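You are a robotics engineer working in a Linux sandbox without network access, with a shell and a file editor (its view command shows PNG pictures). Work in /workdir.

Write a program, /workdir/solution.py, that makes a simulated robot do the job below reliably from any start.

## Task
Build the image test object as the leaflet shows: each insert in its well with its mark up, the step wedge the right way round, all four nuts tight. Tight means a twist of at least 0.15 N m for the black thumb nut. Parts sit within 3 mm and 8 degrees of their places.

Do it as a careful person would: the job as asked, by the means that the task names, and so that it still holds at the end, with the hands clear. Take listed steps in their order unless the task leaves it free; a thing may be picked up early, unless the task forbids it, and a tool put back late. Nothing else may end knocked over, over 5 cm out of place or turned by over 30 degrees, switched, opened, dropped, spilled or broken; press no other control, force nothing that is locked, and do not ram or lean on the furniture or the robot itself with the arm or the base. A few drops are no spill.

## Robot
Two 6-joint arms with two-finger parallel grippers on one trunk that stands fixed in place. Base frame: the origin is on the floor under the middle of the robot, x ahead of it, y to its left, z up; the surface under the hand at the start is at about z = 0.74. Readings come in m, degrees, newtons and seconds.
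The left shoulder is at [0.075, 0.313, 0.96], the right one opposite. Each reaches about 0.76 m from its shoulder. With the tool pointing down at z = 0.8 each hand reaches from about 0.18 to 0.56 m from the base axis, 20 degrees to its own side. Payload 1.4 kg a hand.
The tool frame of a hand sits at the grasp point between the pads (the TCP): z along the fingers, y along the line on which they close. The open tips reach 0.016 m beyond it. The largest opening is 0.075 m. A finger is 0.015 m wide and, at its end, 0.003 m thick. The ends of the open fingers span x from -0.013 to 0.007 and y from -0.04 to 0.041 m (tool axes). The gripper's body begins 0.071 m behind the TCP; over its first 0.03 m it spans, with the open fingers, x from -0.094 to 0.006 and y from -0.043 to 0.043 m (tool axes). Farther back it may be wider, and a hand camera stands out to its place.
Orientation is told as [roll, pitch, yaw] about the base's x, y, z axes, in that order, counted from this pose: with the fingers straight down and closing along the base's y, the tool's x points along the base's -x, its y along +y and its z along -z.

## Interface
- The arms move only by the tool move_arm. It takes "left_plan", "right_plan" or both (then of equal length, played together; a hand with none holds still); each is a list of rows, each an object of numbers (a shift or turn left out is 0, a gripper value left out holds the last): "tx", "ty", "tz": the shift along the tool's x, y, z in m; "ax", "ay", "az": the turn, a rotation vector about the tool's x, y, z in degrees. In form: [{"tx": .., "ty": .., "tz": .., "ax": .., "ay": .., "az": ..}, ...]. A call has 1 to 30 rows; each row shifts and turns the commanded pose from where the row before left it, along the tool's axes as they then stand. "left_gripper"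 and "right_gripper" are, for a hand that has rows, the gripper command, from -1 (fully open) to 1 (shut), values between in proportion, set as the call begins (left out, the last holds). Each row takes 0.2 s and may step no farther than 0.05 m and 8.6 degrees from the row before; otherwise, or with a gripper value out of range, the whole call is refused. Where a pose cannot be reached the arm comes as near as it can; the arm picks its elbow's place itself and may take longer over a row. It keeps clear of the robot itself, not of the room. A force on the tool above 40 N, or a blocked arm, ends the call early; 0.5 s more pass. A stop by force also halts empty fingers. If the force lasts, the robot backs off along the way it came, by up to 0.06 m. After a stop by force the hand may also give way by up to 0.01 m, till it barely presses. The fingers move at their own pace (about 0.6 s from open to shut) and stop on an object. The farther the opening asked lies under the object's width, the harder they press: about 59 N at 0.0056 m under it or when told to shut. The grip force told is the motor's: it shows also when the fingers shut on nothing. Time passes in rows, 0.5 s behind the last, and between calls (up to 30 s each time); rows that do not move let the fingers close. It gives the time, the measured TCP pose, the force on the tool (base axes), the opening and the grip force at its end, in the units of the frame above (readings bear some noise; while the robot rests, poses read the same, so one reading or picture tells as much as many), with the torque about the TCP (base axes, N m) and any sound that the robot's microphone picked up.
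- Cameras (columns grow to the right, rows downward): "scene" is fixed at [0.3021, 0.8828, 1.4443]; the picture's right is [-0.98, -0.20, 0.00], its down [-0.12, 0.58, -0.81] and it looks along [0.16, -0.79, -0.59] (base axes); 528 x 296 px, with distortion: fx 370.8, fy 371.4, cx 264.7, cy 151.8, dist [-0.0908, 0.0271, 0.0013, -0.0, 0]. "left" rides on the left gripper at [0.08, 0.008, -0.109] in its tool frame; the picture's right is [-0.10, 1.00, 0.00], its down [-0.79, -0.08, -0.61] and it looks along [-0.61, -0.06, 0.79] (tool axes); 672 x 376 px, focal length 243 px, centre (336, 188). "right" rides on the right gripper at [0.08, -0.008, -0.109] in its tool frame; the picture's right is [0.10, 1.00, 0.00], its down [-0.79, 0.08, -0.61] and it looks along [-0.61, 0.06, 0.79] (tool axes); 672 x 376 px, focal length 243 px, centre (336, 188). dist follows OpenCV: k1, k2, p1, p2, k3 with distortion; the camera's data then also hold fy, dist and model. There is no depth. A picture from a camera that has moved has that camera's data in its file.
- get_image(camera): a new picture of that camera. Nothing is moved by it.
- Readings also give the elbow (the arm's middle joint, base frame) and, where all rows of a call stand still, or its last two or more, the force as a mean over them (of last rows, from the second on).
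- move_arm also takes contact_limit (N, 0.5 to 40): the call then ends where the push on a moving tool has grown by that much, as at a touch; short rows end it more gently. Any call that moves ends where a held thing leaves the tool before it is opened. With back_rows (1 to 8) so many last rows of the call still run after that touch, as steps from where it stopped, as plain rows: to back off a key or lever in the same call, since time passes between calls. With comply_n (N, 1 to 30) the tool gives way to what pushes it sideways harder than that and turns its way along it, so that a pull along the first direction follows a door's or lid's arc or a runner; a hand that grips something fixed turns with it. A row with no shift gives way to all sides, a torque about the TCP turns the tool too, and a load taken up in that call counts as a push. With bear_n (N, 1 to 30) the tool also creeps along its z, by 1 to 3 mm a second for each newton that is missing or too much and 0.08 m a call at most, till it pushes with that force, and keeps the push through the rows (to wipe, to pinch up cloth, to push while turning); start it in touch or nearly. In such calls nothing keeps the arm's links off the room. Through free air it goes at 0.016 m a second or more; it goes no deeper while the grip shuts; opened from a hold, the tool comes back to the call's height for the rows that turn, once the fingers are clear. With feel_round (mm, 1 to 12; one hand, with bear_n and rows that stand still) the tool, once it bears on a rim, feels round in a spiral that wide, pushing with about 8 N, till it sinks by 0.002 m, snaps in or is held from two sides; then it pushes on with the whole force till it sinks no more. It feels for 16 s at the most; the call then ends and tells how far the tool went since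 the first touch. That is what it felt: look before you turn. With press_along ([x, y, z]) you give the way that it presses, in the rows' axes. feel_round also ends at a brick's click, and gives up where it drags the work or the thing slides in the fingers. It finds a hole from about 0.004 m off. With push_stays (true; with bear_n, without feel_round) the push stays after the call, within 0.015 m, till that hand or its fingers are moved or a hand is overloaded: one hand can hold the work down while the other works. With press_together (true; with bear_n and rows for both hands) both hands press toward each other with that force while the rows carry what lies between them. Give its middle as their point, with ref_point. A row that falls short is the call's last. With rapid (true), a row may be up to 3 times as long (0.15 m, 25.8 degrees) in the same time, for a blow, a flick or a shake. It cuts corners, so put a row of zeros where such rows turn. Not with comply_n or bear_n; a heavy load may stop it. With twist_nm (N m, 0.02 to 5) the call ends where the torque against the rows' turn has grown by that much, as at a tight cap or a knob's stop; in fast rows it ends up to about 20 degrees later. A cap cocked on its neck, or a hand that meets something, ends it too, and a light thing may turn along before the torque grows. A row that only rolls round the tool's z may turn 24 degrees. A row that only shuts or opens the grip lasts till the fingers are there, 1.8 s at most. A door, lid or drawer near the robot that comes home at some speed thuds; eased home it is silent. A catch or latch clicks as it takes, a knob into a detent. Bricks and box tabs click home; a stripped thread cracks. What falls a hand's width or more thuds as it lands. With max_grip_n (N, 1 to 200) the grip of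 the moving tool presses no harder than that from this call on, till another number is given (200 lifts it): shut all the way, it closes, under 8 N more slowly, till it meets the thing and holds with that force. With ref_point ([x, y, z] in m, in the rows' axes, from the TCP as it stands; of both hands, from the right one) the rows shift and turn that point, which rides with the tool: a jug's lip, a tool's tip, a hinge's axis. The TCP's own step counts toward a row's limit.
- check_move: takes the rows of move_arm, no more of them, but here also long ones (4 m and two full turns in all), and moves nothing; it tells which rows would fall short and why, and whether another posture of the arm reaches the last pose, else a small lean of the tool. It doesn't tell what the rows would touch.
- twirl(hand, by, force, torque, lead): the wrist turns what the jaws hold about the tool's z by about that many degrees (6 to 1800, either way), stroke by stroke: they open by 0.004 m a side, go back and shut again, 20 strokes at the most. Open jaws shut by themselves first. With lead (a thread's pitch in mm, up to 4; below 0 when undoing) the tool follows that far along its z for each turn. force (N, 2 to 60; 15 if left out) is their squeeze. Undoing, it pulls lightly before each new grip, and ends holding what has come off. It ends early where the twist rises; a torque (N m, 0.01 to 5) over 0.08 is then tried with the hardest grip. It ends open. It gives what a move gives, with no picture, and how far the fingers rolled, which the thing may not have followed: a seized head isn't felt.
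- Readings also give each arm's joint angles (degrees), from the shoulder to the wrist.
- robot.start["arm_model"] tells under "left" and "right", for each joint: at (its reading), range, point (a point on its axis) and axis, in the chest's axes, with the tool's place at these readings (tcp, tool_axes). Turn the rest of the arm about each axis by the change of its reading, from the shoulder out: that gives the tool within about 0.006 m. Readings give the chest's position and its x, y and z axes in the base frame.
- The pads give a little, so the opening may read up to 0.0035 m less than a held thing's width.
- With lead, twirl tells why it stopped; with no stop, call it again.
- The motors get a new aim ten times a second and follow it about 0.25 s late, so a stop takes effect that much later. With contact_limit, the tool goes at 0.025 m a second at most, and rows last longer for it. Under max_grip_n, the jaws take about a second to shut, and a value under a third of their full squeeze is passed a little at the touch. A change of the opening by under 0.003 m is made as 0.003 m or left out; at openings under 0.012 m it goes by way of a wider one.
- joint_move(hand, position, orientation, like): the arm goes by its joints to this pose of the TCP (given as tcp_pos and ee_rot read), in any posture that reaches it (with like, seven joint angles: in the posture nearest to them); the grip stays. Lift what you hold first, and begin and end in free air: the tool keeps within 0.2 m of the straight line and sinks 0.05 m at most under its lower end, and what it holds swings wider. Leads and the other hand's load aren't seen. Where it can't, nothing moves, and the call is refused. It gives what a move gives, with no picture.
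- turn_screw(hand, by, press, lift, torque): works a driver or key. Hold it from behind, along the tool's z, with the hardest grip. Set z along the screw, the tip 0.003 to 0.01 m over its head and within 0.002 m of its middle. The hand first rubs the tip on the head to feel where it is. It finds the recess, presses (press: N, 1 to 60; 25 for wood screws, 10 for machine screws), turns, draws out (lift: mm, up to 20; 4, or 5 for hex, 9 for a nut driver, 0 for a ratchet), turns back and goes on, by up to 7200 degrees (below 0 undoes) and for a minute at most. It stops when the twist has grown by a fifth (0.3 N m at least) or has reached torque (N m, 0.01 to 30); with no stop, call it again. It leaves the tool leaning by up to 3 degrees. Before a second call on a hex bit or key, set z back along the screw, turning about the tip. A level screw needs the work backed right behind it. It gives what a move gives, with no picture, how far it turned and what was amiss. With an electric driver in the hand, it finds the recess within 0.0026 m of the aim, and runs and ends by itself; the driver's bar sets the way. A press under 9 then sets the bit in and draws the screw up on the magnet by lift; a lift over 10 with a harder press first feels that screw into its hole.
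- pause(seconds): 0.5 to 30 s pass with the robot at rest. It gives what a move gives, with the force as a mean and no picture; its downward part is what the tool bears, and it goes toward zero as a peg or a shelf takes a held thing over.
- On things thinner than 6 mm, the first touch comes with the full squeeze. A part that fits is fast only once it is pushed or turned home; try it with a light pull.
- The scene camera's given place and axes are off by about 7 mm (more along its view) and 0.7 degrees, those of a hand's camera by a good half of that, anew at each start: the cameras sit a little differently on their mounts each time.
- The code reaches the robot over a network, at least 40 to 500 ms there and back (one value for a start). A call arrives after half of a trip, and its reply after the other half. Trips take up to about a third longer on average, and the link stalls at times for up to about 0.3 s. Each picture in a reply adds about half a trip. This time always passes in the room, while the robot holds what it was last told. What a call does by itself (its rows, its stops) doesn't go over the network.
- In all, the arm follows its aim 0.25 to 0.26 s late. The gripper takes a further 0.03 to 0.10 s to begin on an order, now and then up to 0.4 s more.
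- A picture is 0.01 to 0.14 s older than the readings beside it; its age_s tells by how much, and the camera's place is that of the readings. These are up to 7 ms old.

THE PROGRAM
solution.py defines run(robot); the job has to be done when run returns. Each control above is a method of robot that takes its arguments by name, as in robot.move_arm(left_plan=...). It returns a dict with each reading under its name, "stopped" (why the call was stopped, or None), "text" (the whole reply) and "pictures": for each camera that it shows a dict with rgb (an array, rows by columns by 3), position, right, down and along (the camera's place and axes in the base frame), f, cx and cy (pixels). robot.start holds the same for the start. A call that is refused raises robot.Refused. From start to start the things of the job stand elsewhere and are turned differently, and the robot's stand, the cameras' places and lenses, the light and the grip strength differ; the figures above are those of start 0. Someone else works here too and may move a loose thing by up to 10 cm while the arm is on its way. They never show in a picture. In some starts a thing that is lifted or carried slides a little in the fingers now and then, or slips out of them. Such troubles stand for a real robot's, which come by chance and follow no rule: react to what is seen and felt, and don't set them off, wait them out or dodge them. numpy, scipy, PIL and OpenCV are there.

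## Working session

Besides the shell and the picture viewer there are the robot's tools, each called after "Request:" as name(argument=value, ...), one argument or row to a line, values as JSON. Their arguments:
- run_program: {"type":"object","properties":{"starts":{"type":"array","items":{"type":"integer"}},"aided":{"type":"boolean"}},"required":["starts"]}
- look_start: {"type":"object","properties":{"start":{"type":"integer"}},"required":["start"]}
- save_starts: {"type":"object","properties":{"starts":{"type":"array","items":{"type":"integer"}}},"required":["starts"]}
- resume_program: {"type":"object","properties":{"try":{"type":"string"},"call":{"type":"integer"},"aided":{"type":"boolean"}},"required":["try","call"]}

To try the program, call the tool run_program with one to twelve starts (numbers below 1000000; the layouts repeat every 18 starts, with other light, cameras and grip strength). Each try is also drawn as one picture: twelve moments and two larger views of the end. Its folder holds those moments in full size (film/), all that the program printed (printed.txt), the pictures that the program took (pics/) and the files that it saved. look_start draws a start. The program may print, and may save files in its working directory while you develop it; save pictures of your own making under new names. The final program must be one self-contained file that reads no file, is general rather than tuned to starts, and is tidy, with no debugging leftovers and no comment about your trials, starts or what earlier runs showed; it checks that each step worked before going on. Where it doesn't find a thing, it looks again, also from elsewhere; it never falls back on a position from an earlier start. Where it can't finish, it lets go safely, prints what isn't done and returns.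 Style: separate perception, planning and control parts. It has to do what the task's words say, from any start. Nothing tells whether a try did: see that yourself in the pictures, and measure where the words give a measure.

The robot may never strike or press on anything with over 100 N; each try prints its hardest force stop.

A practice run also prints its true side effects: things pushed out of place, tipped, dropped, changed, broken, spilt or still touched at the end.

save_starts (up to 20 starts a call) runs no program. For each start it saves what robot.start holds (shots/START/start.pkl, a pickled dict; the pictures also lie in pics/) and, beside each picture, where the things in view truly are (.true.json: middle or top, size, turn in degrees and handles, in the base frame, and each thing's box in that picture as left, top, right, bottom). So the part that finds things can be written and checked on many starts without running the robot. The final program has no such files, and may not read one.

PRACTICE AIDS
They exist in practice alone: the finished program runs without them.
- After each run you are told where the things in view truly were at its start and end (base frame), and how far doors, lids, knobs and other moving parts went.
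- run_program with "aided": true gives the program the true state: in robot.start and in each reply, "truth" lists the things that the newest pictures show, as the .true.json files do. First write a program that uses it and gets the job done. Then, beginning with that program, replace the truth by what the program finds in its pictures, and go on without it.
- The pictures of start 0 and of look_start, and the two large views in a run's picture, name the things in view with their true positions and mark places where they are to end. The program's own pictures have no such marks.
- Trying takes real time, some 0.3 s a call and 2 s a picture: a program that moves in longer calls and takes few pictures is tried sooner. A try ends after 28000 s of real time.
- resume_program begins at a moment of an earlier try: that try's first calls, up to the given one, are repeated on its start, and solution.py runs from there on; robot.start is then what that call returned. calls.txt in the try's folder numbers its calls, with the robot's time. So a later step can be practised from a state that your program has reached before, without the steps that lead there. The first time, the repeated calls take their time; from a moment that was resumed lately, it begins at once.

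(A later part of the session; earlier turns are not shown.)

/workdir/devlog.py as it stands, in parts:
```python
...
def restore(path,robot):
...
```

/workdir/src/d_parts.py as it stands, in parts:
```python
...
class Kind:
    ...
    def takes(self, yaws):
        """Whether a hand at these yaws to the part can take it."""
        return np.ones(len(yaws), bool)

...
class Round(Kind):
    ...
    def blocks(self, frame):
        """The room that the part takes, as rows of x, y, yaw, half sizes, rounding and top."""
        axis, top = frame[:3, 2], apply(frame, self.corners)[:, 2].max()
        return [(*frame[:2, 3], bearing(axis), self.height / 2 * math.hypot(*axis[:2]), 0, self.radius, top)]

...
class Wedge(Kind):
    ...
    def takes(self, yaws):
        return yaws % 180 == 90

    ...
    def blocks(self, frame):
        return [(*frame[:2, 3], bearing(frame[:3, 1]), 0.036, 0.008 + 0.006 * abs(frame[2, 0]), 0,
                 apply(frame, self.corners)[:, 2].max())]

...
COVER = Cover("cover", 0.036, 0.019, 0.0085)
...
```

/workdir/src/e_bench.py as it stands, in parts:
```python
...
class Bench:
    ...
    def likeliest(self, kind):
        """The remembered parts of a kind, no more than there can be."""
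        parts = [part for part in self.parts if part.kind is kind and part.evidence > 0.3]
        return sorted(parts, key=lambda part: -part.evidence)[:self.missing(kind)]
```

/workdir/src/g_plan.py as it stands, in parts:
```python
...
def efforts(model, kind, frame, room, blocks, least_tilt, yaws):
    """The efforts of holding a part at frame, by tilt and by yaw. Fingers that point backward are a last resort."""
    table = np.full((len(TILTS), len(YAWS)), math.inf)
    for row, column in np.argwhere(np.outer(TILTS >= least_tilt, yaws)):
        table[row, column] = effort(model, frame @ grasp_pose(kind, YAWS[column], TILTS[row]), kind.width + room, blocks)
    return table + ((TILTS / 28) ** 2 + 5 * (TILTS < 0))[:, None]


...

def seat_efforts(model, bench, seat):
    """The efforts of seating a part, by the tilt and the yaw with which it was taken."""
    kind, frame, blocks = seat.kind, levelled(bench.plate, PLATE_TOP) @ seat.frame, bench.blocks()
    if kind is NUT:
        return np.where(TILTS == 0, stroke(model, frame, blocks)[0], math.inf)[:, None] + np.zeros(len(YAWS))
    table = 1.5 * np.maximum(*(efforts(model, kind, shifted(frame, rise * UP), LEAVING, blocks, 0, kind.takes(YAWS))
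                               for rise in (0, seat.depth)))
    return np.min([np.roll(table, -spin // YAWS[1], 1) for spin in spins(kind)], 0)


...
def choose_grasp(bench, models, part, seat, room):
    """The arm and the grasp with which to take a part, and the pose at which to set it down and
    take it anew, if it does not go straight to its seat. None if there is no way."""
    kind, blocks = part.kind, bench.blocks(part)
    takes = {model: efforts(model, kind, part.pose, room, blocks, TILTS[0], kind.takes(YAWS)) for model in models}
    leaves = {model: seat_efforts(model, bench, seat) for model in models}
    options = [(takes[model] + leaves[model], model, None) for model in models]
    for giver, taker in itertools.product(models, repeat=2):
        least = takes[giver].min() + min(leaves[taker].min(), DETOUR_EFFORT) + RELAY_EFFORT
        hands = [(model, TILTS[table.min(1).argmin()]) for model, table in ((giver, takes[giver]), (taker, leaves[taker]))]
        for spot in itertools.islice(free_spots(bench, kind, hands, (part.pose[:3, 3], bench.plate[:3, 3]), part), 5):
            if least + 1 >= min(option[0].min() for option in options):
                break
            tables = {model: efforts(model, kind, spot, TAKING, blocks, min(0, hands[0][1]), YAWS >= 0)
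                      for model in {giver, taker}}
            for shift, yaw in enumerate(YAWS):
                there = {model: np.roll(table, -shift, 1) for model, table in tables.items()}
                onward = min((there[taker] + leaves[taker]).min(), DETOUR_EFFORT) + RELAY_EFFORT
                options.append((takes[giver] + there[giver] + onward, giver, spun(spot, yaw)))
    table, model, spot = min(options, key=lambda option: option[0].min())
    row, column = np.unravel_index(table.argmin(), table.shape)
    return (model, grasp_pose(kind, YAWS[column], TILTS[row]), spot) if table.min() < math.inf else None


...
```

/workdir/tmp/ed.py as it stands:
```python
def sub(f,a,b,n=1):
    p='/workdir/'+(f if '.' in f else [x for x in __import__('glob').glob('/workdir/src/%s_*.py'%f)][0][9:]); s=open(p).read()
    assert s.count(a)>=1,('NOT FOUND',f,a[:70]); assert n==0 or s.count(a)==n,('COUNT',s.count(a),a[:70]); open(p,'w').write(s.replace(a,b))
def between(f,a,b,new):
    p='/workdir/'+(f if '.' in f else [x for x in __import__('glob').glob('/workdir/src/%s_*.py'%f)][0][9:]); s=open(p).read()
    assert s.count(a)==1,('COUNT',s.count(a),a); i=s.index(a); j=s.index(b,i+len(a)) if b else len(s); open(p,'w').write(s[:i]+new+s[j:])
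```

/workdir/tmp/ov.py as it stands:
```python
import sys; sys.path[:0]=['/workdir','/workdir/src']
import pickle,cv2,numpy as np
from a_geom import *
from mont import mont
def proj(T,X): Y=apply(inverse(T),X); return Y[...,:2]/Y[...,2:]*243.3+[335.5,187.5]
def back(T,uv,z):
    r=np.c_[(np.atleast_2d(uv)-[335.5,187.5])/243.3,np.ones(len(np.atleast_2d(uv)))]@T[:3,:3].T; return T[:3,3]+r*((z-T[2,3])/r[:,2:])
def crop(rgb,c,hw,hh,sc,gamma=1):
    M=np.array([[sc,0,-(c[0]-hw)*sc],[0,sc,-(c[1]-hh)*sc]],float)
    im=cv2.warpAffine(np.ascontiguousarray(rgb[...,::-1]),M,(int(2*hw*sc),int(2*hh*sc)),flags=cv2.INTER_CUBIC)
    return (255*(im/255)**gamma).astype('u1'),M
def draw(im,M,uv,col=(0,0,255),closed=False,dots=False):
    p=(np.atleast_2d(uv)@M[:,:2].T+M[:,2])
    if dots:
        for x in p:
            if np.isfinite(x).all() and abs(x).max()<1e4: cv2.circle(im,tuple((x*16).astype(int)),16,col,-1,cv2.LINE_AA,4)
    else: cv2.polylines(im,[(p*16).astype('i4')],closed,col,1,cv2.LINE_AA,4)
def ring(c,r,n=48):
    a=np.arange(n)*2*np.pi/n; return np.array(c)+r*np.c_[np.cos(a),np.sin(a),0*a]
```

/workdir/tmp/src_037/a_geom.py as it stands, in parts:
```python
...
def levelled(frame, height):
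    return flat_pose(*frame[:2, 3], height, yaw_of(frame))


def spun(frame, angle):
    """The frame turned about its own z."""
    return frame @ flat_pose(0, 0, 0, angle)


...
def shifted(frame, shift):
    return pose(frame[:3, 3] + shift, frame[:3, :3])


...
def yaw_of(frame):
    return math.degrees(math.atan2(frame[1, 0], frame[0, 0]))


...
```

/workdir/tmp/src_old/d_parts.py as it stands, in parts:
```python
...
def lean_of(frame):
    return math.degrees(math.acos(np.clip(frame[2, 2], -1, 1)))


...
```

```bash
cd /workdir; cat src/h_arm.py
```

```text
from g_plan import *
# ----------------------------------------------------------------------------
# Control: one arm
# ----------------------------------------------------------------------------

PARK = np.array([-25.0, 15, 90, 70, 90, 0])
GRIP_FORCE = 30


class Setback(Exception):
    """A step did not work."""


class OutOfReach(Setback):
    """An arm cannot take a pose."""


class Arm:
    """Moves an arm along joint paths, making up for the friction and the softness of its joints.

    lags holds how far each joint trails its command, going down and going up. held is the part
    in the fingers and grip its pose in the tool frame.
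    """

    def __init__(self, robot, hand):
        self.robot, self.hand, self.model = robot, hand, ArmModel(robot.start, hand)
        self.lags = np.array([[-0.33, -0.7, -0.45, -0.35, -0.45, -0.42], [0.27, 0.7, 0.35, 0.4, 0.45, 0.42]])
        self.gains, self.held, self.grip = np.ones(3), None, None
        self.read(robot.start)
        self.anchor()

    def read(self, reply):
        """Takes the joints from a reply, refined by the tool pose, which is told more finely."""
        self.reply, self.width = reply, reply[self.hand + "_grip_width"]
        joints = np.array(reply[self.hand + "_joint angles"])[JOINTS]
        tool, jacobian = self.model.chain.jacobian(joints)
        weights = np.array([1000.0] * 3 + [1] * 3)
        system = np.vstack([jacobian * weights[:, None], np.eye(6)])
        wanted = np.r_[difference(read_pose(reply, self.hand), tool) * weights, np.zeros(6)]
        self.joints = joints + np.linalg.lstsq(system, wanted, rcond=None)[0]

    @property
    def tool(self):
        return self.model.tool(self.joints)

    @property
    def load(self):
        """The force that pulls the tool down."""
        return -self.reply[self.hand + "_contact_force"][2]

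    def anchor(self):
        """Sets the commanded pose to the present one, so that it is known exactly."""
        reply, hand = self.reply, self.hand
        self.command, self.adrift = read_pose(reply, hand), False
        with contextlib.suppress(self.robot.Refused):
            self.read(self.robot.joint_move(hand=hand, position=list(reply[hand + "_tcp_pos"]),
                                            orientation=list(reply[hand + "_ee_rot"]),
                                            like=list(reply[hand + "_joint angles"])))

    def commands(self, path, pushes, relax):
        """Joint commands that lead the path by friction and by the forces to be exerted.

        With relax they end where friction holds the joints from both sides. Also gives the way
        that each joint last went.
        """
        middle, band = self.lags.mean(0), np.diff(self.lags, axis=0)[0] / 2
        load = UP * (self.held.kind.weight if self.held else 0)
        commands, ways = [], np.zeros(6)
        for before, joints, push in zip([self.joints] + path, path, np.broadcast_to(pushes, (len(path), 3))):
            ways = np.where(np.abs(joints - before) > 0.01, np.sign(joints - before), ways)
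            commands.append(joints + middle + band * ways + self.model.lean(joints, push + load))
        return commands + [commands[-1], commands[-1] - band * ways] * relax, ways

    def rows(self, commands, scale):
        """The rows for joint commands, rounded as the robot rounds them, with the poses they give."""
        rows, reached = [], self.command
        for joints in commands:
            start, goal = reached, self.model.chain.forward(joints)
            whole = difference(goal, start)
            count = int(max(np.linalg.norm(whole[:3]) / 0.049, np.linalg.norm(whole[3:]) / 8.5) / scale) + 1
            for part in range(1, count + 1):
                step = inverse(reached) @ nudged(start, whole * part / count)
                shift, spin = np.round(step[:3, 3], 4), np.round(turn_of(step[:3, :3]), 2)
                reached = reached @ pose(shift, turn(spin))
                rows.append((dict(zip(("tx", "ty", "tz", "ax", "ay", "az"), np.r_[shift, spin].tolist())), reached))
        return rows

    def send(self, rows, width, **options):
        if width is not None:
            options[self.hand + "_gripper"] = float(np.clip(1 - 2 * width / OPEN, -1, 1))
        for first in range(0, len(rows), 30):
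            plan, poses = zip(*rows[first:first + 30])
            try:
                self.read(self.robot.move_arm(**{self.hand + "_plan": list(plan)}, **options))
            except self.robot.Refused as refusal:
                raise Setback(f"a move was refused ({refusal})") from refusal
            self.command = poses[-1]
            if self.reply["stopped"] or "out of reach" in self.reply["text"]:
                self.command, self.adrift = read_pose(self.reply, self.hand), True
                raise Setback((self.reply["stopped"] or self.out_of_reach()).split(";")[0])
        if self.held and not self.holds(self.held.kind):
            raise Setback(f"the {self.held.kind.name} has left the fingers")

    def play(self, path, width=None, push=0.0, relax=True, free=False, **options):
        """Follows a joint path. From a path through free air it learns the joints' lags."""
        commands, ways = self.commands(path, push, relax)
        self.send(self.rows(commands, 3 if options.get("rapid") else 1), width, **options)
        if free:
            self.lags += 0.5 * np.clip(path[-1] - self.joints, -0.4, 0.4) * [ways < 0, ways > 0]

    def slide(self, *tools, pace=0.01, **options):
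        """Goes straight from one tool pose to the next."""
        path = [self.joints]
        for tool in tools:
            path += line(self.model, path[-1], tool, pace) or self.out_of_reach()
        self.play(path[1:], **options)

    def rise(self, height):
        """Goes straight up, or by the shoulder alone where the arm cannot."""
        tool = self.tool
        swing = np.eye(6)[1] * math.degrees(height / self.model.distance(tool[:3, 3]))
        path = lift(self.model, self.joints, tool[2, 3] + height, 0.015)
        self.play(path[1:] if path else [self.joints - swing * share for share in eased(height / 0.015)])

    def trace(self, tools, **options):
        """Goes through tool poses, one to a row."""
        self.play(follow(self.model, self.joints, tools) or self.out_of_reach(), **options)

    def press(self, tools, depths, **options):
        """Goes through tool poses and bears straight down on each, as if to go so much deeper."""
        give = self.model.chain.jacobian(self.joints)[1][2] @ self.model.lean(self.joints, UP)
        self.trace(tools, push=np.outer(depths, -UP / give), relax=False, **options)

    def twist(self, tools, depth, torque, **options):
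        """Presses through tool poses that turn what the fingers hold; tells whether that resisted with a torque."""
        try:
            self.press(tools, depth, twist_nm=torque, **options)
        except Setback as setback:
            if "torque grew" in str(setback):
                return True
            raise
        return False

    def travel(self, goal, blocks, width=None):
        """Goes over all blocks to some joint angles or to a tool pose."""
        joints = goal if goal.ndim == 1 else self.model.solve(goal)
        if joints is None:
            self.out_of_reach()
        if self.adrift:
            self.anchor()
        points = hand_points(round(max(self.width, width or 0), 2))
        if self.held:
            points = np.vstack([points, apply(self.grip, self.held.kind.bulk)])
        self.play(route(self.model, self.joints, joints, points, blocks), width, free=True)

    def out_of_reach(self):
        raise OutOfReach(f"the {self.hand} arm does not reach there")

    def holds(self, kind):
        return abs(self.width + 0.001 - kind.width) < 0.0035

    def close(self, force=GRIP_FORCE):
        self.send([({"tz": 0.0}, self.command)], 0.0, max_grip_n=force)

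    def release(self, width):
        """Stops pressing on what the fingers hold, then opens them."""
        self.held = None
        self.play([self.joints], relax=False)
        self.send([({"tz": 0.0}, self.command)], width)

    def picture(self):
        return self.robot.get_image(camera=self.hand)["pictures"][self.hand]

    def look(self, picture=None):
        view = View(picture or self.picture(), self.model.camera(self.joints), self.gains)
        return view.without([apply(self.tool, solid) for solid in hand_solids(self.width)], 3)

    def tune_camera(self):
        """Finds the camera's colour cast and its place on the hand; tells whether the fingers showed."""
        picture = self.picture()
        self.gains = self.gains * colour_gains(self.look(picture))
        return self.model.find_fingers([self.robot.start["pictures"][self.hand], picture], self.width)

    def find_held(self, view):
        """Corrects the grip by how the held part shows; returns the view without that part."""
        kind, frame = self.held.kind, self.tool @ self.grip
        axes = turn((0, 0, bearing(self.tool[:3, 1]) - 90))
        for guesses, least in (([frame], 0.5), (kind.rivals(frame), 0.6)):
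            trials = [(Sighting(view, kind, guess, [0.0007, 0.0005, 0.0025, 0.5, kind.sway, 3], axes=axes,
                                start=shifted(guess, axes @ (x, 0, z))), guess)
                      for guess in guesses for x, z in box((0, 0.002, -0.002), (0, -0.003, -0.006))]
            best, guess = max(trials, key=lambda trial: trial[0].score, default=(None, None))
            if best and best.quality > least:
                self.grip = inverse(self.tool) @ kind.turned_like(best.pose, guess)
                break
        return view.without([] if kind is COVER else [apply(self.tool @ self.grip, kind.corners)], 2)
```

```bash
cd /workdir; cat > tmp/h1.py <<'E'
from dl import *
import devlog, g_plan, i_job
job=devlog.restore('runs/040_start8/ck15.pkl',None); b=job.bench; seat=b.seats[14]
p=b.likeliest(COVER)[0]
p.pose=shifted(spun(b.plate@seat.frame,-2.5),0.012*UP)
print(b.plate[:3,3],yaw_of(b.plate),lean_of(p.pose))
np.set_printoptions(linewidth=200,precision=1,suppress=True)
for m in job.arms:
    t=g_plan.efforts(m,COVER,p.pose,TAKING,b.blocks(p),TILTS[0],COVER.takes(YAWS)); l=g_plan.seat_efforts(m,b,seat)
    print(m.side,t.min(),l.min(),(t+l).min())
    print(np.argwhere(np.isfinite(t)).tolist()); print(np.argwhere(np.isfinite(l)).tolist())
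E
./r h1; grep -n "class Cover" -A45 src/d_parts.py; ./sl 040_start8 320 340 200 | cut -c1-200; grep "grasp.*cover" runs/040_start8/dev.txt | head -3; rm -f dev.txt
```

```text
[ 0.3 -0.1  0.8] -105.43645540886975 0.4030316653319213
-1 0.00041331830706631305 inf inf
[[0, 3], [0, 4], [0, 13], [0, 14], [1, 3], [1, 4], [1, 5], [1, 13], [1, 14], [1, 15], [2, 3], [2, 4], [2, 5], [2, 6], [2, 13], [2, 14], [2, 15], [3, 3], [3, 4], [3, 5], [3, 6], [3, 7], [3, 13], [3, 14], [4, 3], [4, 4], [4, 5], [4, 6], [4, 7], [4, 13], [4, 14], [5, 3], [5, 4], [5, 5], [5, 6], [5, 7], [5, 13], [5, 14], [6, 3], [6, 4], [6, 5], [6, 6], [6, 7], [6, 13], [6, 14], [7, 3], [7, 4], [7, 5], [7, 6], [7, 7], [7, 13], [8, 3], [8, 4], [8, 13]]
[]
1 0.053101661732299396 inf inf
[[0, 16], [1, 16], [1, 17], [2, 17], [3, 7], [3, 17], [4, 3], [4, 4], [4, 5], [4, 6], [4, 7], [4, 17], [5, 3], [5, 4], [5, 5], [5, 6], [5, 7], [5, 17], [6, 3], [6, 4], [6, 5], [6, 6], [6, 7], [6, 17], [7, 3], [7, 4], [7, 5], [7, 6], [7, 7], [8, 3], [8, 4]]
[]
284:class Cover(Kind):
285-    """The clear cover, which shows only by the white rims of its holes and of its collar."""
286-
287-    symmetry, weight, sheet = 180, 1.9, 0.006
288-    holes = np.array([(x, y, -0.0035) for x, y in STUDS])
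289-    corners = box(*np.outer(PLATE_HALF, (-1, 1)), (-0.0095, -0.0035))
290-    bulk = filled(corners, 0.008)
291-    top = np.vstack([ring_edges(hole, 0.0083, 0.0037, 16) for hole in holes]
292-                    + [ring_edges((0, 0, 0.0095), 0.018, 0.013, 20)])
293-
294-    def takes(self, yaws):
295-        """Only so do the rims of two holes show while it is held."""
296-        return np.abs(wrap(yaws - 90, 180)) < 45
297-
298-    def shape(self, eye):
299-        return self.top
300-
301-    def patches(self, eye):
302-        points = np.vstack([hole + 0.006 * spokes(6) for hole in self.holes])
303-        return points, np.array([self.hue] * len(points))
304-
305-    def blocks(self, frame):
306-        x, y, z = frame[:3, 3]
307-        return [(x, y, yaw_of(frame), *PLATE_HALF, 0, z - 0.0035), (x, y, 0, 0, 0, 0.018, z + 0.0095)]
308-
309-    def posts(self, frame):
310-        return [(*frame[:2, 3], 0.018, frame[2, 3] + self.height / 2)]
311-
312-    def guesses(self, view, centre, distance, deck):
313-        grid = level_grid(centre, distance + 0.12, CELL, (deck or TRAY_FLOOR) + self.sheet)
314-        evidence = whiteness(view.from_above(grid))
315-        score = cv2.GaussianBlur(evidence, (0, 0), 0.006 / CELL) - cv2.GaussianBlur(evidence, (0, 0), 0.012 / CELL)
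316-        spots = np.array([grid[cell] for cell in peaks(score, 0.08, 24)]).reshape(-1, 3)
317-        found = []
318-        for first, second in itertools.permutations(spots, 2):
319-            for one, other in itertools.combinations(self.holes[:3], 2):
320-                if abs(np.linalg.norm(second - first) / np.linalg.norm(other - one) - 1) < 0.05:
321-                    frame = flat_pose(0, 0, 0, bearing(second - first) - bearing(other - one))
322-                    frame = shifted(frame, (first + second) / 2 - apply(frame, (one + other) / 2))
323-                    collar = view.on_level(view.project(apply(frame, 0.0095 * UP)), grid[0, 0, 2])
324-                    marks = np.vstack([apply(frame, self.holes), collar + 0.0155 * spokes(6)])
325-                    cells = (marks - grid[0, 0])[None, :, :2] / CELL
326-                    holes, rim = sample(score, cells[:, :4], 0), sample(evidence, cells[:, 4:], 0)
327-                    found.append((np.minimum(holes, 0.15).sum() + 0.3 * rim.mean(), frame))
328-        yield [[frame for _, frame in sorted(found, key=lambda entry: -entry[0])[:6]]]
329-
[321] plate tour<use n330 q0.82 d[0.5 -0.6 -0.1 0.1 0.1 0.2] err[6.2 5. -0.1 0.1 0.1 0.2]
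[323] plate tour<use n287 q0.77 d[-0. 0.2 -0.1 0.1 -0.1 -0.] err[5.9 5.6 -0.1 0.1 -0.1 0.]
[325] plate tour<use n238 q0.71 d[-0.7 -0.6 -0.1 -0.1 -0.2 -0.2] err[5.2 4.9 -0.1 -0.1 -0.2 -0.2]
[325] tour left 5 misfit 0.35 [-0.8 0.3 0. 0.3 -0.9 -1.3 0.3 0.9 -0.2 0.6 0. 0.1 0.7 -0.7 0.7 -0.1 -0.9 -0. 0.2 0.4]
[326] move travel<take 21 miss [0.8 -0.5 3. -0.2 -0.3 -0.1] w35.6 z793.8
[327] confirm spacer True d [0.3 5.2 -0.1 0. -0.1 -0.] err [5.5 8.3 -0.1]
[328] move slide<take 7 miss [1.9 -0.3 0.7 0.1 -0.2 -0.2] w35.6 z767.3
[329] close w14.0 28.8
[330] move travel<approach<put 24 miss [-1.1 0.1 0.3 -0. -0. -0.1] w14.0 z822.9
[331] held q0.80 c1.00 s0.51 d [0. 0.1 0.2 -0. -0.4 0.]
[331] plate find_plate<approach n192 q0.73 d[0.7 -0.6 -0.7 -0.5 0.1 -0.2] err[6.5 4.8 -0.7 -0.5 0.1 -0.2]
[332] move slide<put 4 miss [-0.6 0.1 -0.2 -0. 0.1 0.1] w14.0 z817.7
[333] move trace<press<put 8 miss [2.1 0.1 1.9 -0. -0.1 0.2] w14.0 z813.7
[333] CONTACT spacer -0.1 off [2.1 0.1]
[334] move trace<press<feel_round 30 miss [-4.6 1.3 -10.3 0.9 1.1 -0.1] w14.0 z803.4
[335] move slide<sink<put 5 miss [-0.8 -0.6 5.3 -0.1 0.2 -0.] w14.0 z784.2
[335] SUNK True [0.6 0.7 1.3]
[339] plate inspect<finish n192 q0.74 d[-1.4 -1.1 -0.2 0.1 -0.1 -0.2] err[5.1 3.7 -0.9 -0.4 0.1 -0.4]
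[339] height 1.9 q0.83 c0.89 s0.73 true [-1.2 0.1 1. 0.]
[339] CHECKPOINT 15 call 339 cpu 53
[339] grasp 0 cover [55.2 -27.2 75.3] ('R', 0, False)
[339 687s] grasp 0 cover [ 55.2 -27.2  75.3] ('R', 0, False)
[367 742s] grasp 0 cover [34.6 -7.8 80.1] None
[367 742s] grasp 0 cover [34.6 -7.8 80.1] None
```

```bash
cd /workdir/tmp; cat > e25.py <<'E'
from ed import *
sub('g','''def seat_efforts(model, bench, seat):''','''def seat_efforts(model, plate, seat, blocks):''')
sub('g','''    kind, frame, blocks = seat.kind, levelled(bench.plate, PLATE_TOP) @ seat.frame, bench.blocks()
''','''    kind, frame = seat.kind, levelled(plate, PLATE_TOP) @ seat.frame
''')
sub('g','seat_efforts(model, bench, seat) for','seat_efforts(model, bench.plate, seat, blocks) for')
E
python3 e25.py; cd ..; grep -n "seat_efforts" -r src *.py tmp/dl.py | head; ./ev 040_start5 | tail -22 | cut -c1-160; echo; ./ev 040_start10 | tail -14 | cut -c1-160
```

```text
src/g_plan.py:174:def seat_efforts(model, plate, seat, blocks):
src/g_plan.py:208:    leaves = {model: seat_efforts(model, bench.plate, seat, blocks) for model in models}
[490]  no spacer can be reached.
[498] grasp 90 spacer [51.2 0.7 74.7] None
[498]  no spacer can be reached.
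[507] grasp 87 spacer [51.3 1. 74.5] None
[507]  no spacer can be reached.
[549] grasp 90 spacer [51.3 0.6 74.6] None
[549]  no spacer can be reached.
[559] grasp 88 spacer [51.3 0.8 74.5] None
[559]  no spacer can be reached.
[626]  no spacer was found.
[666] grasp 90 spacer [51.2 0.7 74.7] None
[666]  no spacer can be reached.
[705] grasp 95 spacer [51.5 0.7 74.4] None
[705]  no spacer can be reached.
[743] grasp 98 spacer [51.3 0.5 74.6] None
[743]  no spacer can be reached.
[809]  no spacer was found.
[845] grasp 90 spacer [51.3 0.6 74.7] None
[845]  no spacer can be reached.
[910]  no spacer was found.
[1011] grasp 90 spacer [51.3 0.7 74.7] None
[1011]  no spacer can be reached.

[153] grasp 90 blue [47.3 12.4 75.5] None
[153]  no blue can be reached.
[192] grasp 90 blue [47.4 12.6 75.6] None
[192]  no blue can be reached.
[257]  no blue was found.
[295] grasp 90 blue [47.4 12.4 75.4] None
[295]  no blue can be reached.
[360]  no blue was found.
[463] grasp 90 blue [47.3 12.4 75.4] None
[463]  no blue can be reached.
[528]  no blue was found.
[761] grasp 90 blue [47.3 12.4 75.4] None
[761]  no blue can be reached.
[826]  no blue was found.grep: src/__pycache__/g_plan.cpython-313.pyc: binary file matches
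grep: tmp/dl.py: No such file or directory
```

```bash
cd /workdir; ./ev 040_start5 | head -22 | cut -c1-160; echo; ./ev 040_start10 | head -8 | cut -c1-160; ./r q7 2 1 040_start5:498,507 040_start10:153,192
```

```text
[2] CHAOS plan {5, 13, 16, 19, 20} 6
[134] CHAOS drop yellow [42.2 5.2 83.3]
[139] grasp 90 yellow [42.4 10.8 75.] ('L', 100, ([35.2, 30.4]))
[141] grasp 90 yellow [42.3 11. 75.2] ('L', 100, ([30.4, 25.6]))
[151] grasp 90 yellow [30.2 25.7 75.3] ('L', 62, ([36.8, 32.]))
[154] grasp 90 yellow [29.7 25.3 75.1] ('L', 130, ([30.4, 25.6]))
[164] grasp 90 yellow [30.2 25.5 75.3] ('L', 62, ([36.8, 32.]))
[176] grasp 180 yellow [35.8 31.8 75.5] ('L', 152, ([36.8, 36.8]))
[185] grasp 90 yellow [37.1 36.9 75.6] ('L', 62, ([36.8, 36.8]))
[219] CHAOS moved [-34.7 -65.7 -0.6 0.1 0.2 19.6] ledge beside the slot
[350] CHAOS drop spacer [38.2 -1.7 84.8]
[370] grasp 90 spacer [51.3 0.8 74.6] None
[384]  no spacer can be reached.
[450]  no spacer was found.
[490] grasp 90 spacer [51.3 0.5 74.7] None
[490]  no spacer can be reached.
[498] grasp 90 spacer [51.2 0.7 74.7] None
[498]  no spacer can be reached.
[507] grasp 87 spacer [51.3 1. 74.5] None
[507]  no spacer can be reached.
[549] grasp 90 spacer [51.3 0.6 74.6] None
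[549]  no spacer can be reached.

[2] CHAOS plan {1, 12, 17, 18, 20} 13
[81] CHAOS drop blue [45.7 4.5 82.4]
[87] grasp 94 blue [47.4 12.3 75.3] None
[132]  no blue can be reached.
[143] grasp 143 blue [47.3 12.3 75.5] ('L', 162, ([32., 27.2]))
[146] grasp 90 blue [47.8 12.2 75.1] None
[146]  no blue can be reached.
[153] grasp 90 blue [47.3 12.4 75.5] None
```

View /workdir/tmp/m.png

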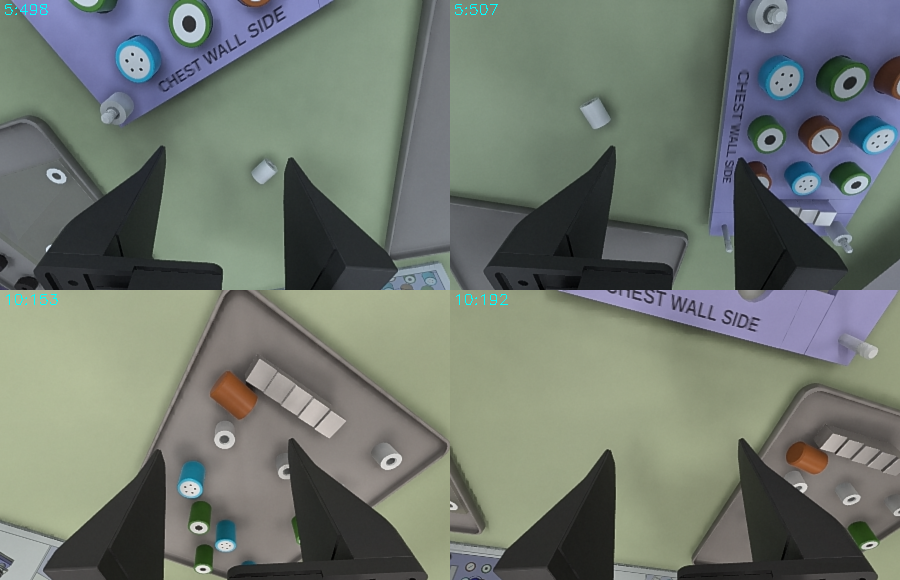

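```bash
cd /workdir; sed -n 1,283p src/d_parts.py; sed -n 329,420p src/d_parts.py
```

```text
from c_plate import *
# ----------------------------------------------------------------------------
# Perception: the kinds of loose part
# ----------------------------------------------------------------------------

TRAY_FLOOR = 0.744
CELL = 0.0015
GREY_HUE, TABLE_HUE = (0.32, 0.355, 0.325), TABLE_COLOUR / 3


def likeness(colours, hue, tolerance):
    """How like a hue some colours are, whatever their brightness; 0 where out of sight."""
    shares = (colours + 5e-4) / (colours + 5e-4).sum(-1, keepdims=True)
    return np.nan_to_num(np.exp(-(np.linalg.norm(shares - np.float32(hue), axis=-1) / tolerance) ** 4))


def prominence(light):
    """The logarithm of each cell's brightness over that of its surroundings."""
    levels = 40 * np.log(np.nan_to_num(light, nan=0.15) / 0.002 + 1)
    return (levels - cv2.medianBlur(np.uint8(np.minimum(levels, 255)), 41)) / 40


def disc(size):
    return cv2.getStructuringElement(cv2.MORPH_ELLIPSE, (size, size))


def whiteness(colours):
    return likeness(colours, GREY_HUE, 0.09) * np.clip(prominence(colours.min(2)) / 0.8, 0, 1)


def blackness(colours):
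    """Dark spots, without thin lines such as the shadow of a rim."""
    dark = likeness(colours, GREY_HUE, 0.18) * np.clip(-prominence(colours.max(2)) / 1.3, 0, 1)
    return cv2.morphologyEx(dark, cv2.MORPH_OPEN, disc(11))


def peaks(score, least, most=14):
    """Cells whose score is the highest of their neighbourhood, best first."""
    rows, columns = np.nonzero((score == cv2.dilate(score, np.ones((15, 15), np.uint8))) & (score > least))
    return sorted(zip(rows, columns), key=lambda cell: -score[cell])[:most]


def ring_edges(centre, outer, inner, count):
    hole = circle_edges(centre, inner, BLACK, round(count * inner / outer) + 4)
    return np.vstack([circle_edges(centre, outer, WHITE, count), hole])


def floor_height(view, point):
    """The height of the tray or the table near a point, by the colour around it."""
    around = view.from_above((point * (1, 1, 0) + TRAY_FLOOR * UP + 0.024 * spokes(24))[None])
    grey, green = (likeness(around, hue, 0.06).sum() for hue in (GREY_HUE, TABLE_HUE))
    return TRAY_FLOOR if grey >= green else TABLE


class Kind:
    """What all kinds share. A part's frame is at half its height, with z up as it stands.

    symmetry is the turn after which it looks the same (0: any), width what the fingers span,
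    grip how far over its foot they end, sway how far it may tip between them, balance how far
    along its y its weight lies, and top holds the edges that show once it is seated.
    """

    symmetry, weight, balance, neck, sway, hue, reversible = 0, 0.0, 0.0, 0.0, 2.0, GREY_HUE, False
    top = np.zeros((0, 12))

    def __init__(self, name, width, height, grip):
        self.name, self.width, self.height, self.grip = name, width, height, grip

    @property
    def span(self):
        """How far the part reaches from its middle."""
        return np.linalg.norm(self.corners[:, :2], axis=1).max()

    def resting(self, frame, floor):
        return shifted(frame, UP * (floor - apply(frame, self.corners)[:, 2].min()))

    def settled(self, frame):
        """The pose into which the part rocks when it is let go."""
        if abs(frame[2, 2]) < 0.7:
            return lying_pose(frame[:3, 3], bearing(frame[:3, 2]))
        upright = flat_pose(*frame[:3, 3], yaw_of(frame))
        return upright if frame[2, 2] > 0 or self.reversible else overturned(upright)

    def takes(self, yaws):
        """Whether a hand at these yaws to the part can take it."""
        return np.ones(len(yaws), bool)

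    def posts(self, frame):
        """Upright cylinders (x, y, radius, top) that hide what the part hides."""
        return []

    def with_mark(self, view, frame):
        """The frame turned to where the part's mark points."""
        return frame

    def wrong_way_up(self, view, frame):
        """Whether a view belies a pose that fits the part's outline."""
        return False

    def turned_like(self, frame, other):
        """The frame, turned as near to the other as the part's symmetry allows."""
        angle = yaw_of(inverse(frame) @ other) * (max(lean_of(frame), lean_of(other)) < 45)
        return spun(frame, angle - (wrap(angle, self.symmetry) if self.symmetry else 0))

    def rivals(self, frame):
        """Poses that one view alone may confuse with this one."""
        return []

    def lodgings(self, depth):
        """Poses, from that of its seat, in which the part may stay on its way in."""
        return [pose(rise * UP) for rise in np.arange(0, depth + 0.002, 0.004)]


class Round(Kind):
    """A cylinder, perhaps with a bore. contrast is how it differs from the ground."""

    def __init__(self, name, radius, height, grip, hue, contrast, bore=0.0, fillet=0.0006):
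        super().__init__(name, 2 * radius, height, grip)
        self.radius, self.hue, self.contrast, self.bore, self.fillet = radius, hue, np.array(contrast), bore, fillet
        self.white = hue == GREY_HUE and self.contrast.sum() > 0
        self.corners = np.vstack([radius * spokes(12) + end * UP * height / 2 for end in (-1, 1)])
        self.bulk = self.corners

    def outline(self, eye):
        half = self.height / 2
        return cylinder_edges(eye, self.radius, -half, half, self.fillet, ANY if self.white else self.contrast)

    def shape(self, eye):
        half, rows = self.height / 2, [self.outline(eye)]
        if abs(eye[2]) - half > 0.25 * np.linalg.norm(eye):
            face = (0, 0, math.copysign(half, eye[2]))
            if eye[2] > 0 and len(self.top):
                rows = [rows[0][rows[0][:, 2] < half - self.fillet], self.top]
            if self.white:
                rows.append(circle_edges(face, self.radius, ANY, 24)[spokes(24) @ eye > self.radius])
            if self.bore:
                rows.append(circle_edges(face, self.bore, BLACK, 12))
        return np.vstack(rows)

    def patches(self, eye):
        """Points of the surface that face the eye, and their hues."""
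        around, sight = spokes(24), unit(eye)
        side = [self.radius * out + UP * (self.neck / 2 + (self.height - self.neck) * share)
                for out in around[around @ sight > 0.35] for share in (-0.25, 0, 0.25)]
        end = [0.6 * self.radius * out + UP * math.copysign(self.height / 2, eye[2])
               for out in around if abs(sight[2]) > 0.35]
        end_hue = GREY_HUE if len(self.top) and eye[2] > 0 else self.hue
        return np.array(side + end), np.array([self.hue] * len(side) + [end_hue] * len(end))

    def blocks(self, frame):
        """The room that the part takes, as rows of x, y, yaw, half sizes, rounding and top."""
        axis, top = frame[:3, 2], apply(frame, self.corners)[:, 2].max()
        return [(*frame[:2, 3], bearing(axis), self.height / 2 * math.hypot(*axis[:2]), 0, self.radius, top)]

    @property
    def reversible(self):
        return not (self.neck or len(self.top))

    def rivals(self, frame):
        return [frame, overturned(frame)] if 25 < lean_of(frame) < 155 and not self.reversible else []

    def posts(self, frame):
        return [(*frame[:2, 3], self.radius, frame[2, 3] + self.height / 2)]

    def guesses(self, view, centre, distance, deck):
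        """For each spot that looks like this kind: poses that stand, that have fallen, and that lean on something."""
        rise = self.height * (0.4 if len(self.top) else 0.8)
        grid = level_grid(centre, distance, CELL, (deck or TRAY_FLOOR) + rise)
        colours = view.from_above(grid)
        evidence = (whiteness(colours) if self.white else blackness(colours) if self.hue == GREY_HUE
                    else likeness(colours, self.hue, 0.19))
        for cell in peaks(cv2.GaussianBlur(evidence, (0, 0), 0.7 * self.radius / CELL), 0.13):
            pixel = view.project(grid[cell])
            floor = deck or floor_height(view, view.on_level(pixel, TRAY_FLOOR + 0.008))
            spot = view.on_level(pixel, floor + rise) * (1, 1, 0)
            away = 0.005 * unit((spot - view.eye) * (1, 1, 0))
            standing = [pose(spot + k * away + UP * (floor + self.height / 2)) for k in (0, 1, -1, 2, -2)]
            middle = view.on_level(pixel, floor + self.radius)
            fallen = [lying_pose(middle, yaw) for yaw in range(0, 180 if self.reversible else 360, 30)]
            leaning = [frame @ pose(rotation=turn((0, tip, 0))) @ pose(shift * UP)
                       for frame in fallen for tip, shift in box((-60, -30, 30, 60), (0, 0.005))]
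            yield standing, fallen + ([] if self.reversible else [overturned(frame) for frame in standing]), leaning


class Nut(Round):
    """A thumb nut: a wide head on a thin neck."""

    neck, neck_radius = 0.005, 0.007

    def outline(self, eye):
        half = self.height / 2
        head, neck = (self.radius, self.neck - half, half), (self.neck_radius, -half, self.neck - half)
        outlines = [cylinder_edges(eye, *head, self.fillet, BLACK), cylinder_edges(eye, *neck, self.fillet, BLACK, 24)]
        return np.vstack([rows[~crossing(eye, rows[:, :3], *other)] for rows, other in zip(outlines, (neck, head))])

    def wrong_way_up(self, view, frame):
        """Seen at a slant, the dark bore shows either in the head's upper face or a neck's height above it."""
        slant = math.degrees(math.acos(unit(view.eye - frame[:3, 3])[2]))
        face = apply(frame, UP * self.neck / 2) + UP * (self.height - self.neck) / 2
        bores = face + np.vstack([0.001 * spokes(8), 0.0022 * spokes(8)]) + np.outer((0, self.neck), UP)[:, None]
        low, high = np.log(sample(view.image, view.project(bores), 0).sum(2) + 1e-3).mean(1)
        neck_up = high - low < 0.01 * (slant - 10)
        return slant > 15 and abs(frame[2, 2]) > 0.95 and neck_up == (frame[2, 2] > 0)


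class Insert(Round):
    """An insert. The dark mark on its white label repeats so many times a turn, first at mark_yaw."""

    def __init__(self, name, hue, contrast, repeats=0, mark_yaw=0):
        super().__init__(name, 0.011, 0.028, 0.014, hue, contrast, fillet=0.0012)
        self.repeats, self.mark_yaw, self.symmetry = repeats, mark_yaw, repeats and 360 // repeats
        self.top = circle_edges((0, 0, self.height / 2 - 0.0007), 0.0083, -self.contrast, 24)

    def with_mark(self, view, frame):
        if not self.repeats:
            return frame
        label = level_grid((0, 0), 0.0075, 0.0003, self.height / 2)
        light = sample(view.image, view.project(apply(frame, label)), 0).sum(2) + 1e-6
        ink = 1 - light / cv2.morphologyEx(light, cv2.MORPH_CLOSE, disc(15))
        spots = label @ (1, 1j, 0)
        wave = ink * np.exp(1j * self.repeats * np.angle(spots) - ((np.abs(spots) - 0.0045) / 0.0018) ** 2)
        return spun(frame, np.degrees(np.angle(wave.sum())) / self.repeats - self.mark_yaw)


class Wedge(Kind):
    """The step wedge, with its high end toward its +y."""

    symmetry, weight, balance, sway = 360, 0.6, 0.004, 4.0
    treads = [(0.0144 * (step - 2), 0.002 + 0.003 * step) for step in range(5)]
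    corners = box((-0.008, 0.008), (-0.036, 0.036), (-0.014, 0.014)) - np.outer([0, 1, 0, 0] * 2, 0.012 * UP)
    bulk = filled(corners)
    top = np.vstack([line_edges((side * 0.008, y - 0.006, z), (side * 0.008, y + 0.006, z), (side, 0, 0), ANY, 0.002)
                     for (y, z), side in itertools.product(treads, (1, -1))])

    def takes(self, yaws):
        return yaws % 180 == 90

    def rivals(self, frame):
        return [spun(frame, flip) @ pose((0, 0.0144 * steps, 0)) for flip in (0, 180) for steps in range(-2, 3)]

    def lodgings(self, depth):
        return super().lodgings(depth) + [pose((0, end * shift, depth / 2), turn((8 * end, 0, 0)))
                                          for end in (1, -1) for shift in (0.002, 0.004, 0.006, 0.008)]

    def shape(self, eye):
        def across(y, z, side, colour):
            return line_edges((-0.006, y, z), (0.006, y, z), (0, side, 0), colour, 0.002)

        rows = [self.top, across(-0.036, 0.002, -1, ANY), across(0.036, 0.014, 1, ANY)]
        if abs(eye[1]) > 0.05:
            rows.append(across(math.copysign(0.036, eye[1]), -0.014, np.sign(eye[1]), ANY))
        for y, z in self.treads[1:]:
            if y - 0.0072 - eye[1] > 0.2 * np.linalg.norm(eye):
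                rows += [across(y - 0.0072, z, -1, WHITE), across(y - 0.0072, z - 0.003, 1, WHITE)]
        return np.vstack(rows)

    def patches(self, eye):
        points = np.array([(x, y, z) for y, z in self.treads for x in (-0.004, 0.004)])
        return points, np.array([self.hue] * len(points))

    def blocks(self, frame):
        return [(*frame[:2, 3], bearing(frame[:3, 1]), 0.036, 0.008 + 0.006 * abs(frame[2, 0]), 0,
                 apply(frame, self.corners)[:, 2].max())]

    def posts(self, frame):
        return [(x, y, 0.008, z) for x, y, z in apply(frame, [(0, y, z) for y, z in self.treads])]

    def guesses(self, view, centre, distance, deck):
        grid = level_grid(centre, distance + 0.05, CELL, (deck or TRAY_FLOOR) + 0.022)
        evidence = whiteness(view.from_above(grid)) ** 0.5
        yaws, scores = range(0, 180, 10), []
        for yaw in yaws:
            x, y, _ = np.moveaxis(np.abs(level_grid((0, 0), 0.048, CELL, 0) @ turn((0, 0, yaw))), 2, 0)
            bar = (x < 0.008) & (y < 0.036)
            rim = (x < 0.016) & (y < 0.046) & ~bar
            scores.append(cv2.filter2D(evidence, -1, np.float32(bar / bar.sum() - rim / rim.sum())))
        for cell in peaks(np.max(scores, 0), 0.2, 4):
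            floor = deck or floor_height(view, grid[cell])
            middle = view.on_level(view.project(grid[cell]), floor + 0.022) - 0.008 * UP
            yaw = yaws[np.argmax([score[cell] for score in scores])]
            yield [[flat_pose(*middle, yaw + spin) for spin in (0, 8, -8, 180, 188, 172)]]




BLUE = Insert("blue insert", (0.04, 0.21, 0.75), (-0.6, -0.4, 0), repeats=2, mark_yaw=45)
YELLOW = Insert("yellow insert", (0.6, 0.39, 0.01), (0.25, 0.25, -1), repeats=5)
GREEN = Insert("green insert", (0.05, 0.78, 0.17), (-0.5, 0, -0.5))
SPACER = Round("spacer", 0.008, 0.018, 0.006, GREY_HUE, WHITE, bore=0.0034)
NUT = Nut("nut", 0.0122, 0.014, 0.0045, GREY_HUE, BLACK, bore=0.003)
PLUG = Round("red plug", 0.012, 0.022, 0.0135, (0.87, 0.07, 0.06), (0, -0.6, -0.4), fillet=0.002)
WEDGE = Wedge("step wedge", 0.016, 0.028, 0.013)
COVER = Cover("cover", 0.036, 0.019, 0.0085)
KINDS = [BLUE, YELLOW, GREEN, PLUG, COVER, WEDGE, NUT, SPACER]


class Sighting:
    """A kind of part fitted to a view from a guess, and how well its edges and colours agree.

    Only what lies above a height in the part's frame is taken to show.
    """

    def __init__(self, view, kind, guess, spread, above=-1.0, **options):
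        def shape(eye):
            rows = kind.shape(eye)
            return rows[rows[:, 2] > above]

        fit = Fit([view], shape, guess, spread, **options)
        self.view, self.kind, self.quality = view, kind, fit.quality
        self.pose = kind.with_mark(view, fit.pose) if lean_of(fit.pose) < 20 else fit.pose
        if kind.reversible and lean_of(fit.pose) > 110:
            self.pose = overturned(fit.pose)
        self.share = fit.matches[0].share
        points, hues = kind.patches(apply(inverse(fit.pose), view.eye))
        colours = view.from_above(apply(fit.pose, points)[None])[0]
        seen = np.isfinite(colours).all(1) & (points[:, 2] > above)
        tolerance = {WEDGE: 0.1, COVER: 0.1, SPACER: 0.15}.get(kind, 0.22)
        self.colour = likeness(colours[seen], hues[seen], tolerance).sum() / max(seen.sum(), 1)
        self.score = self.colour * (fit.support - 0.5 * (len(fit.misses) - fit.support))
        self.good = (self.quality > 0.55 and self.colour > 0.7 and self.share > 0.45
                     and not kind.wrong_way_up(view, fit.pose))
        self.range = np.linalg.norm(fit.pose[:3, 3] - view.eye)


def best_sighting(view, kind, guesses, spread, **options):
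    sightings = [Sighting(view, kind, guess, spread, **options) for guess in guesses]
    return max(sightings, key=lambda sighting: (sighting.good, sighting.score), default=None)


def detect(view, kind, centre, distance, fallen, deck=None):
    """All good sightings of a kind within about that distance of centre: on the ground, or at a deck's height.

    A part counts as standing unless it fits much better as fallen, and as leaning only if neither fits well.
    """
    postures = [([0.006, 0.006, 0.002, 0.3, 0.3, 6], 0, 1, 0.85), ([0.006, 0.006, 0.002, 0.3, 0.3, 20], 0.68, 1, 0.65),
                ([0.006] * 3 + [15, 15, 20], 0.8 if kind.hue == GREY_HUE else 0.68, 0.87, 0)]
    found = []
    for groups in kind.guesses(view, centre, distance, deck):
        best = None
        for guesses, (spread, least, steepest, enough) in zip(groups if fallen else groups[:1], postures):
            other = best_sighting(view, kind, guesses, spread)
            if other and other.good and other.quality > least and abs(other.pose[2, 2]) <= steepest + 1e-6:
                best = other if not best or other.score > 1.25 * best.score else best
            if best and best.quality > enough:
                break
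        found += [best] if best else []
    return found
```

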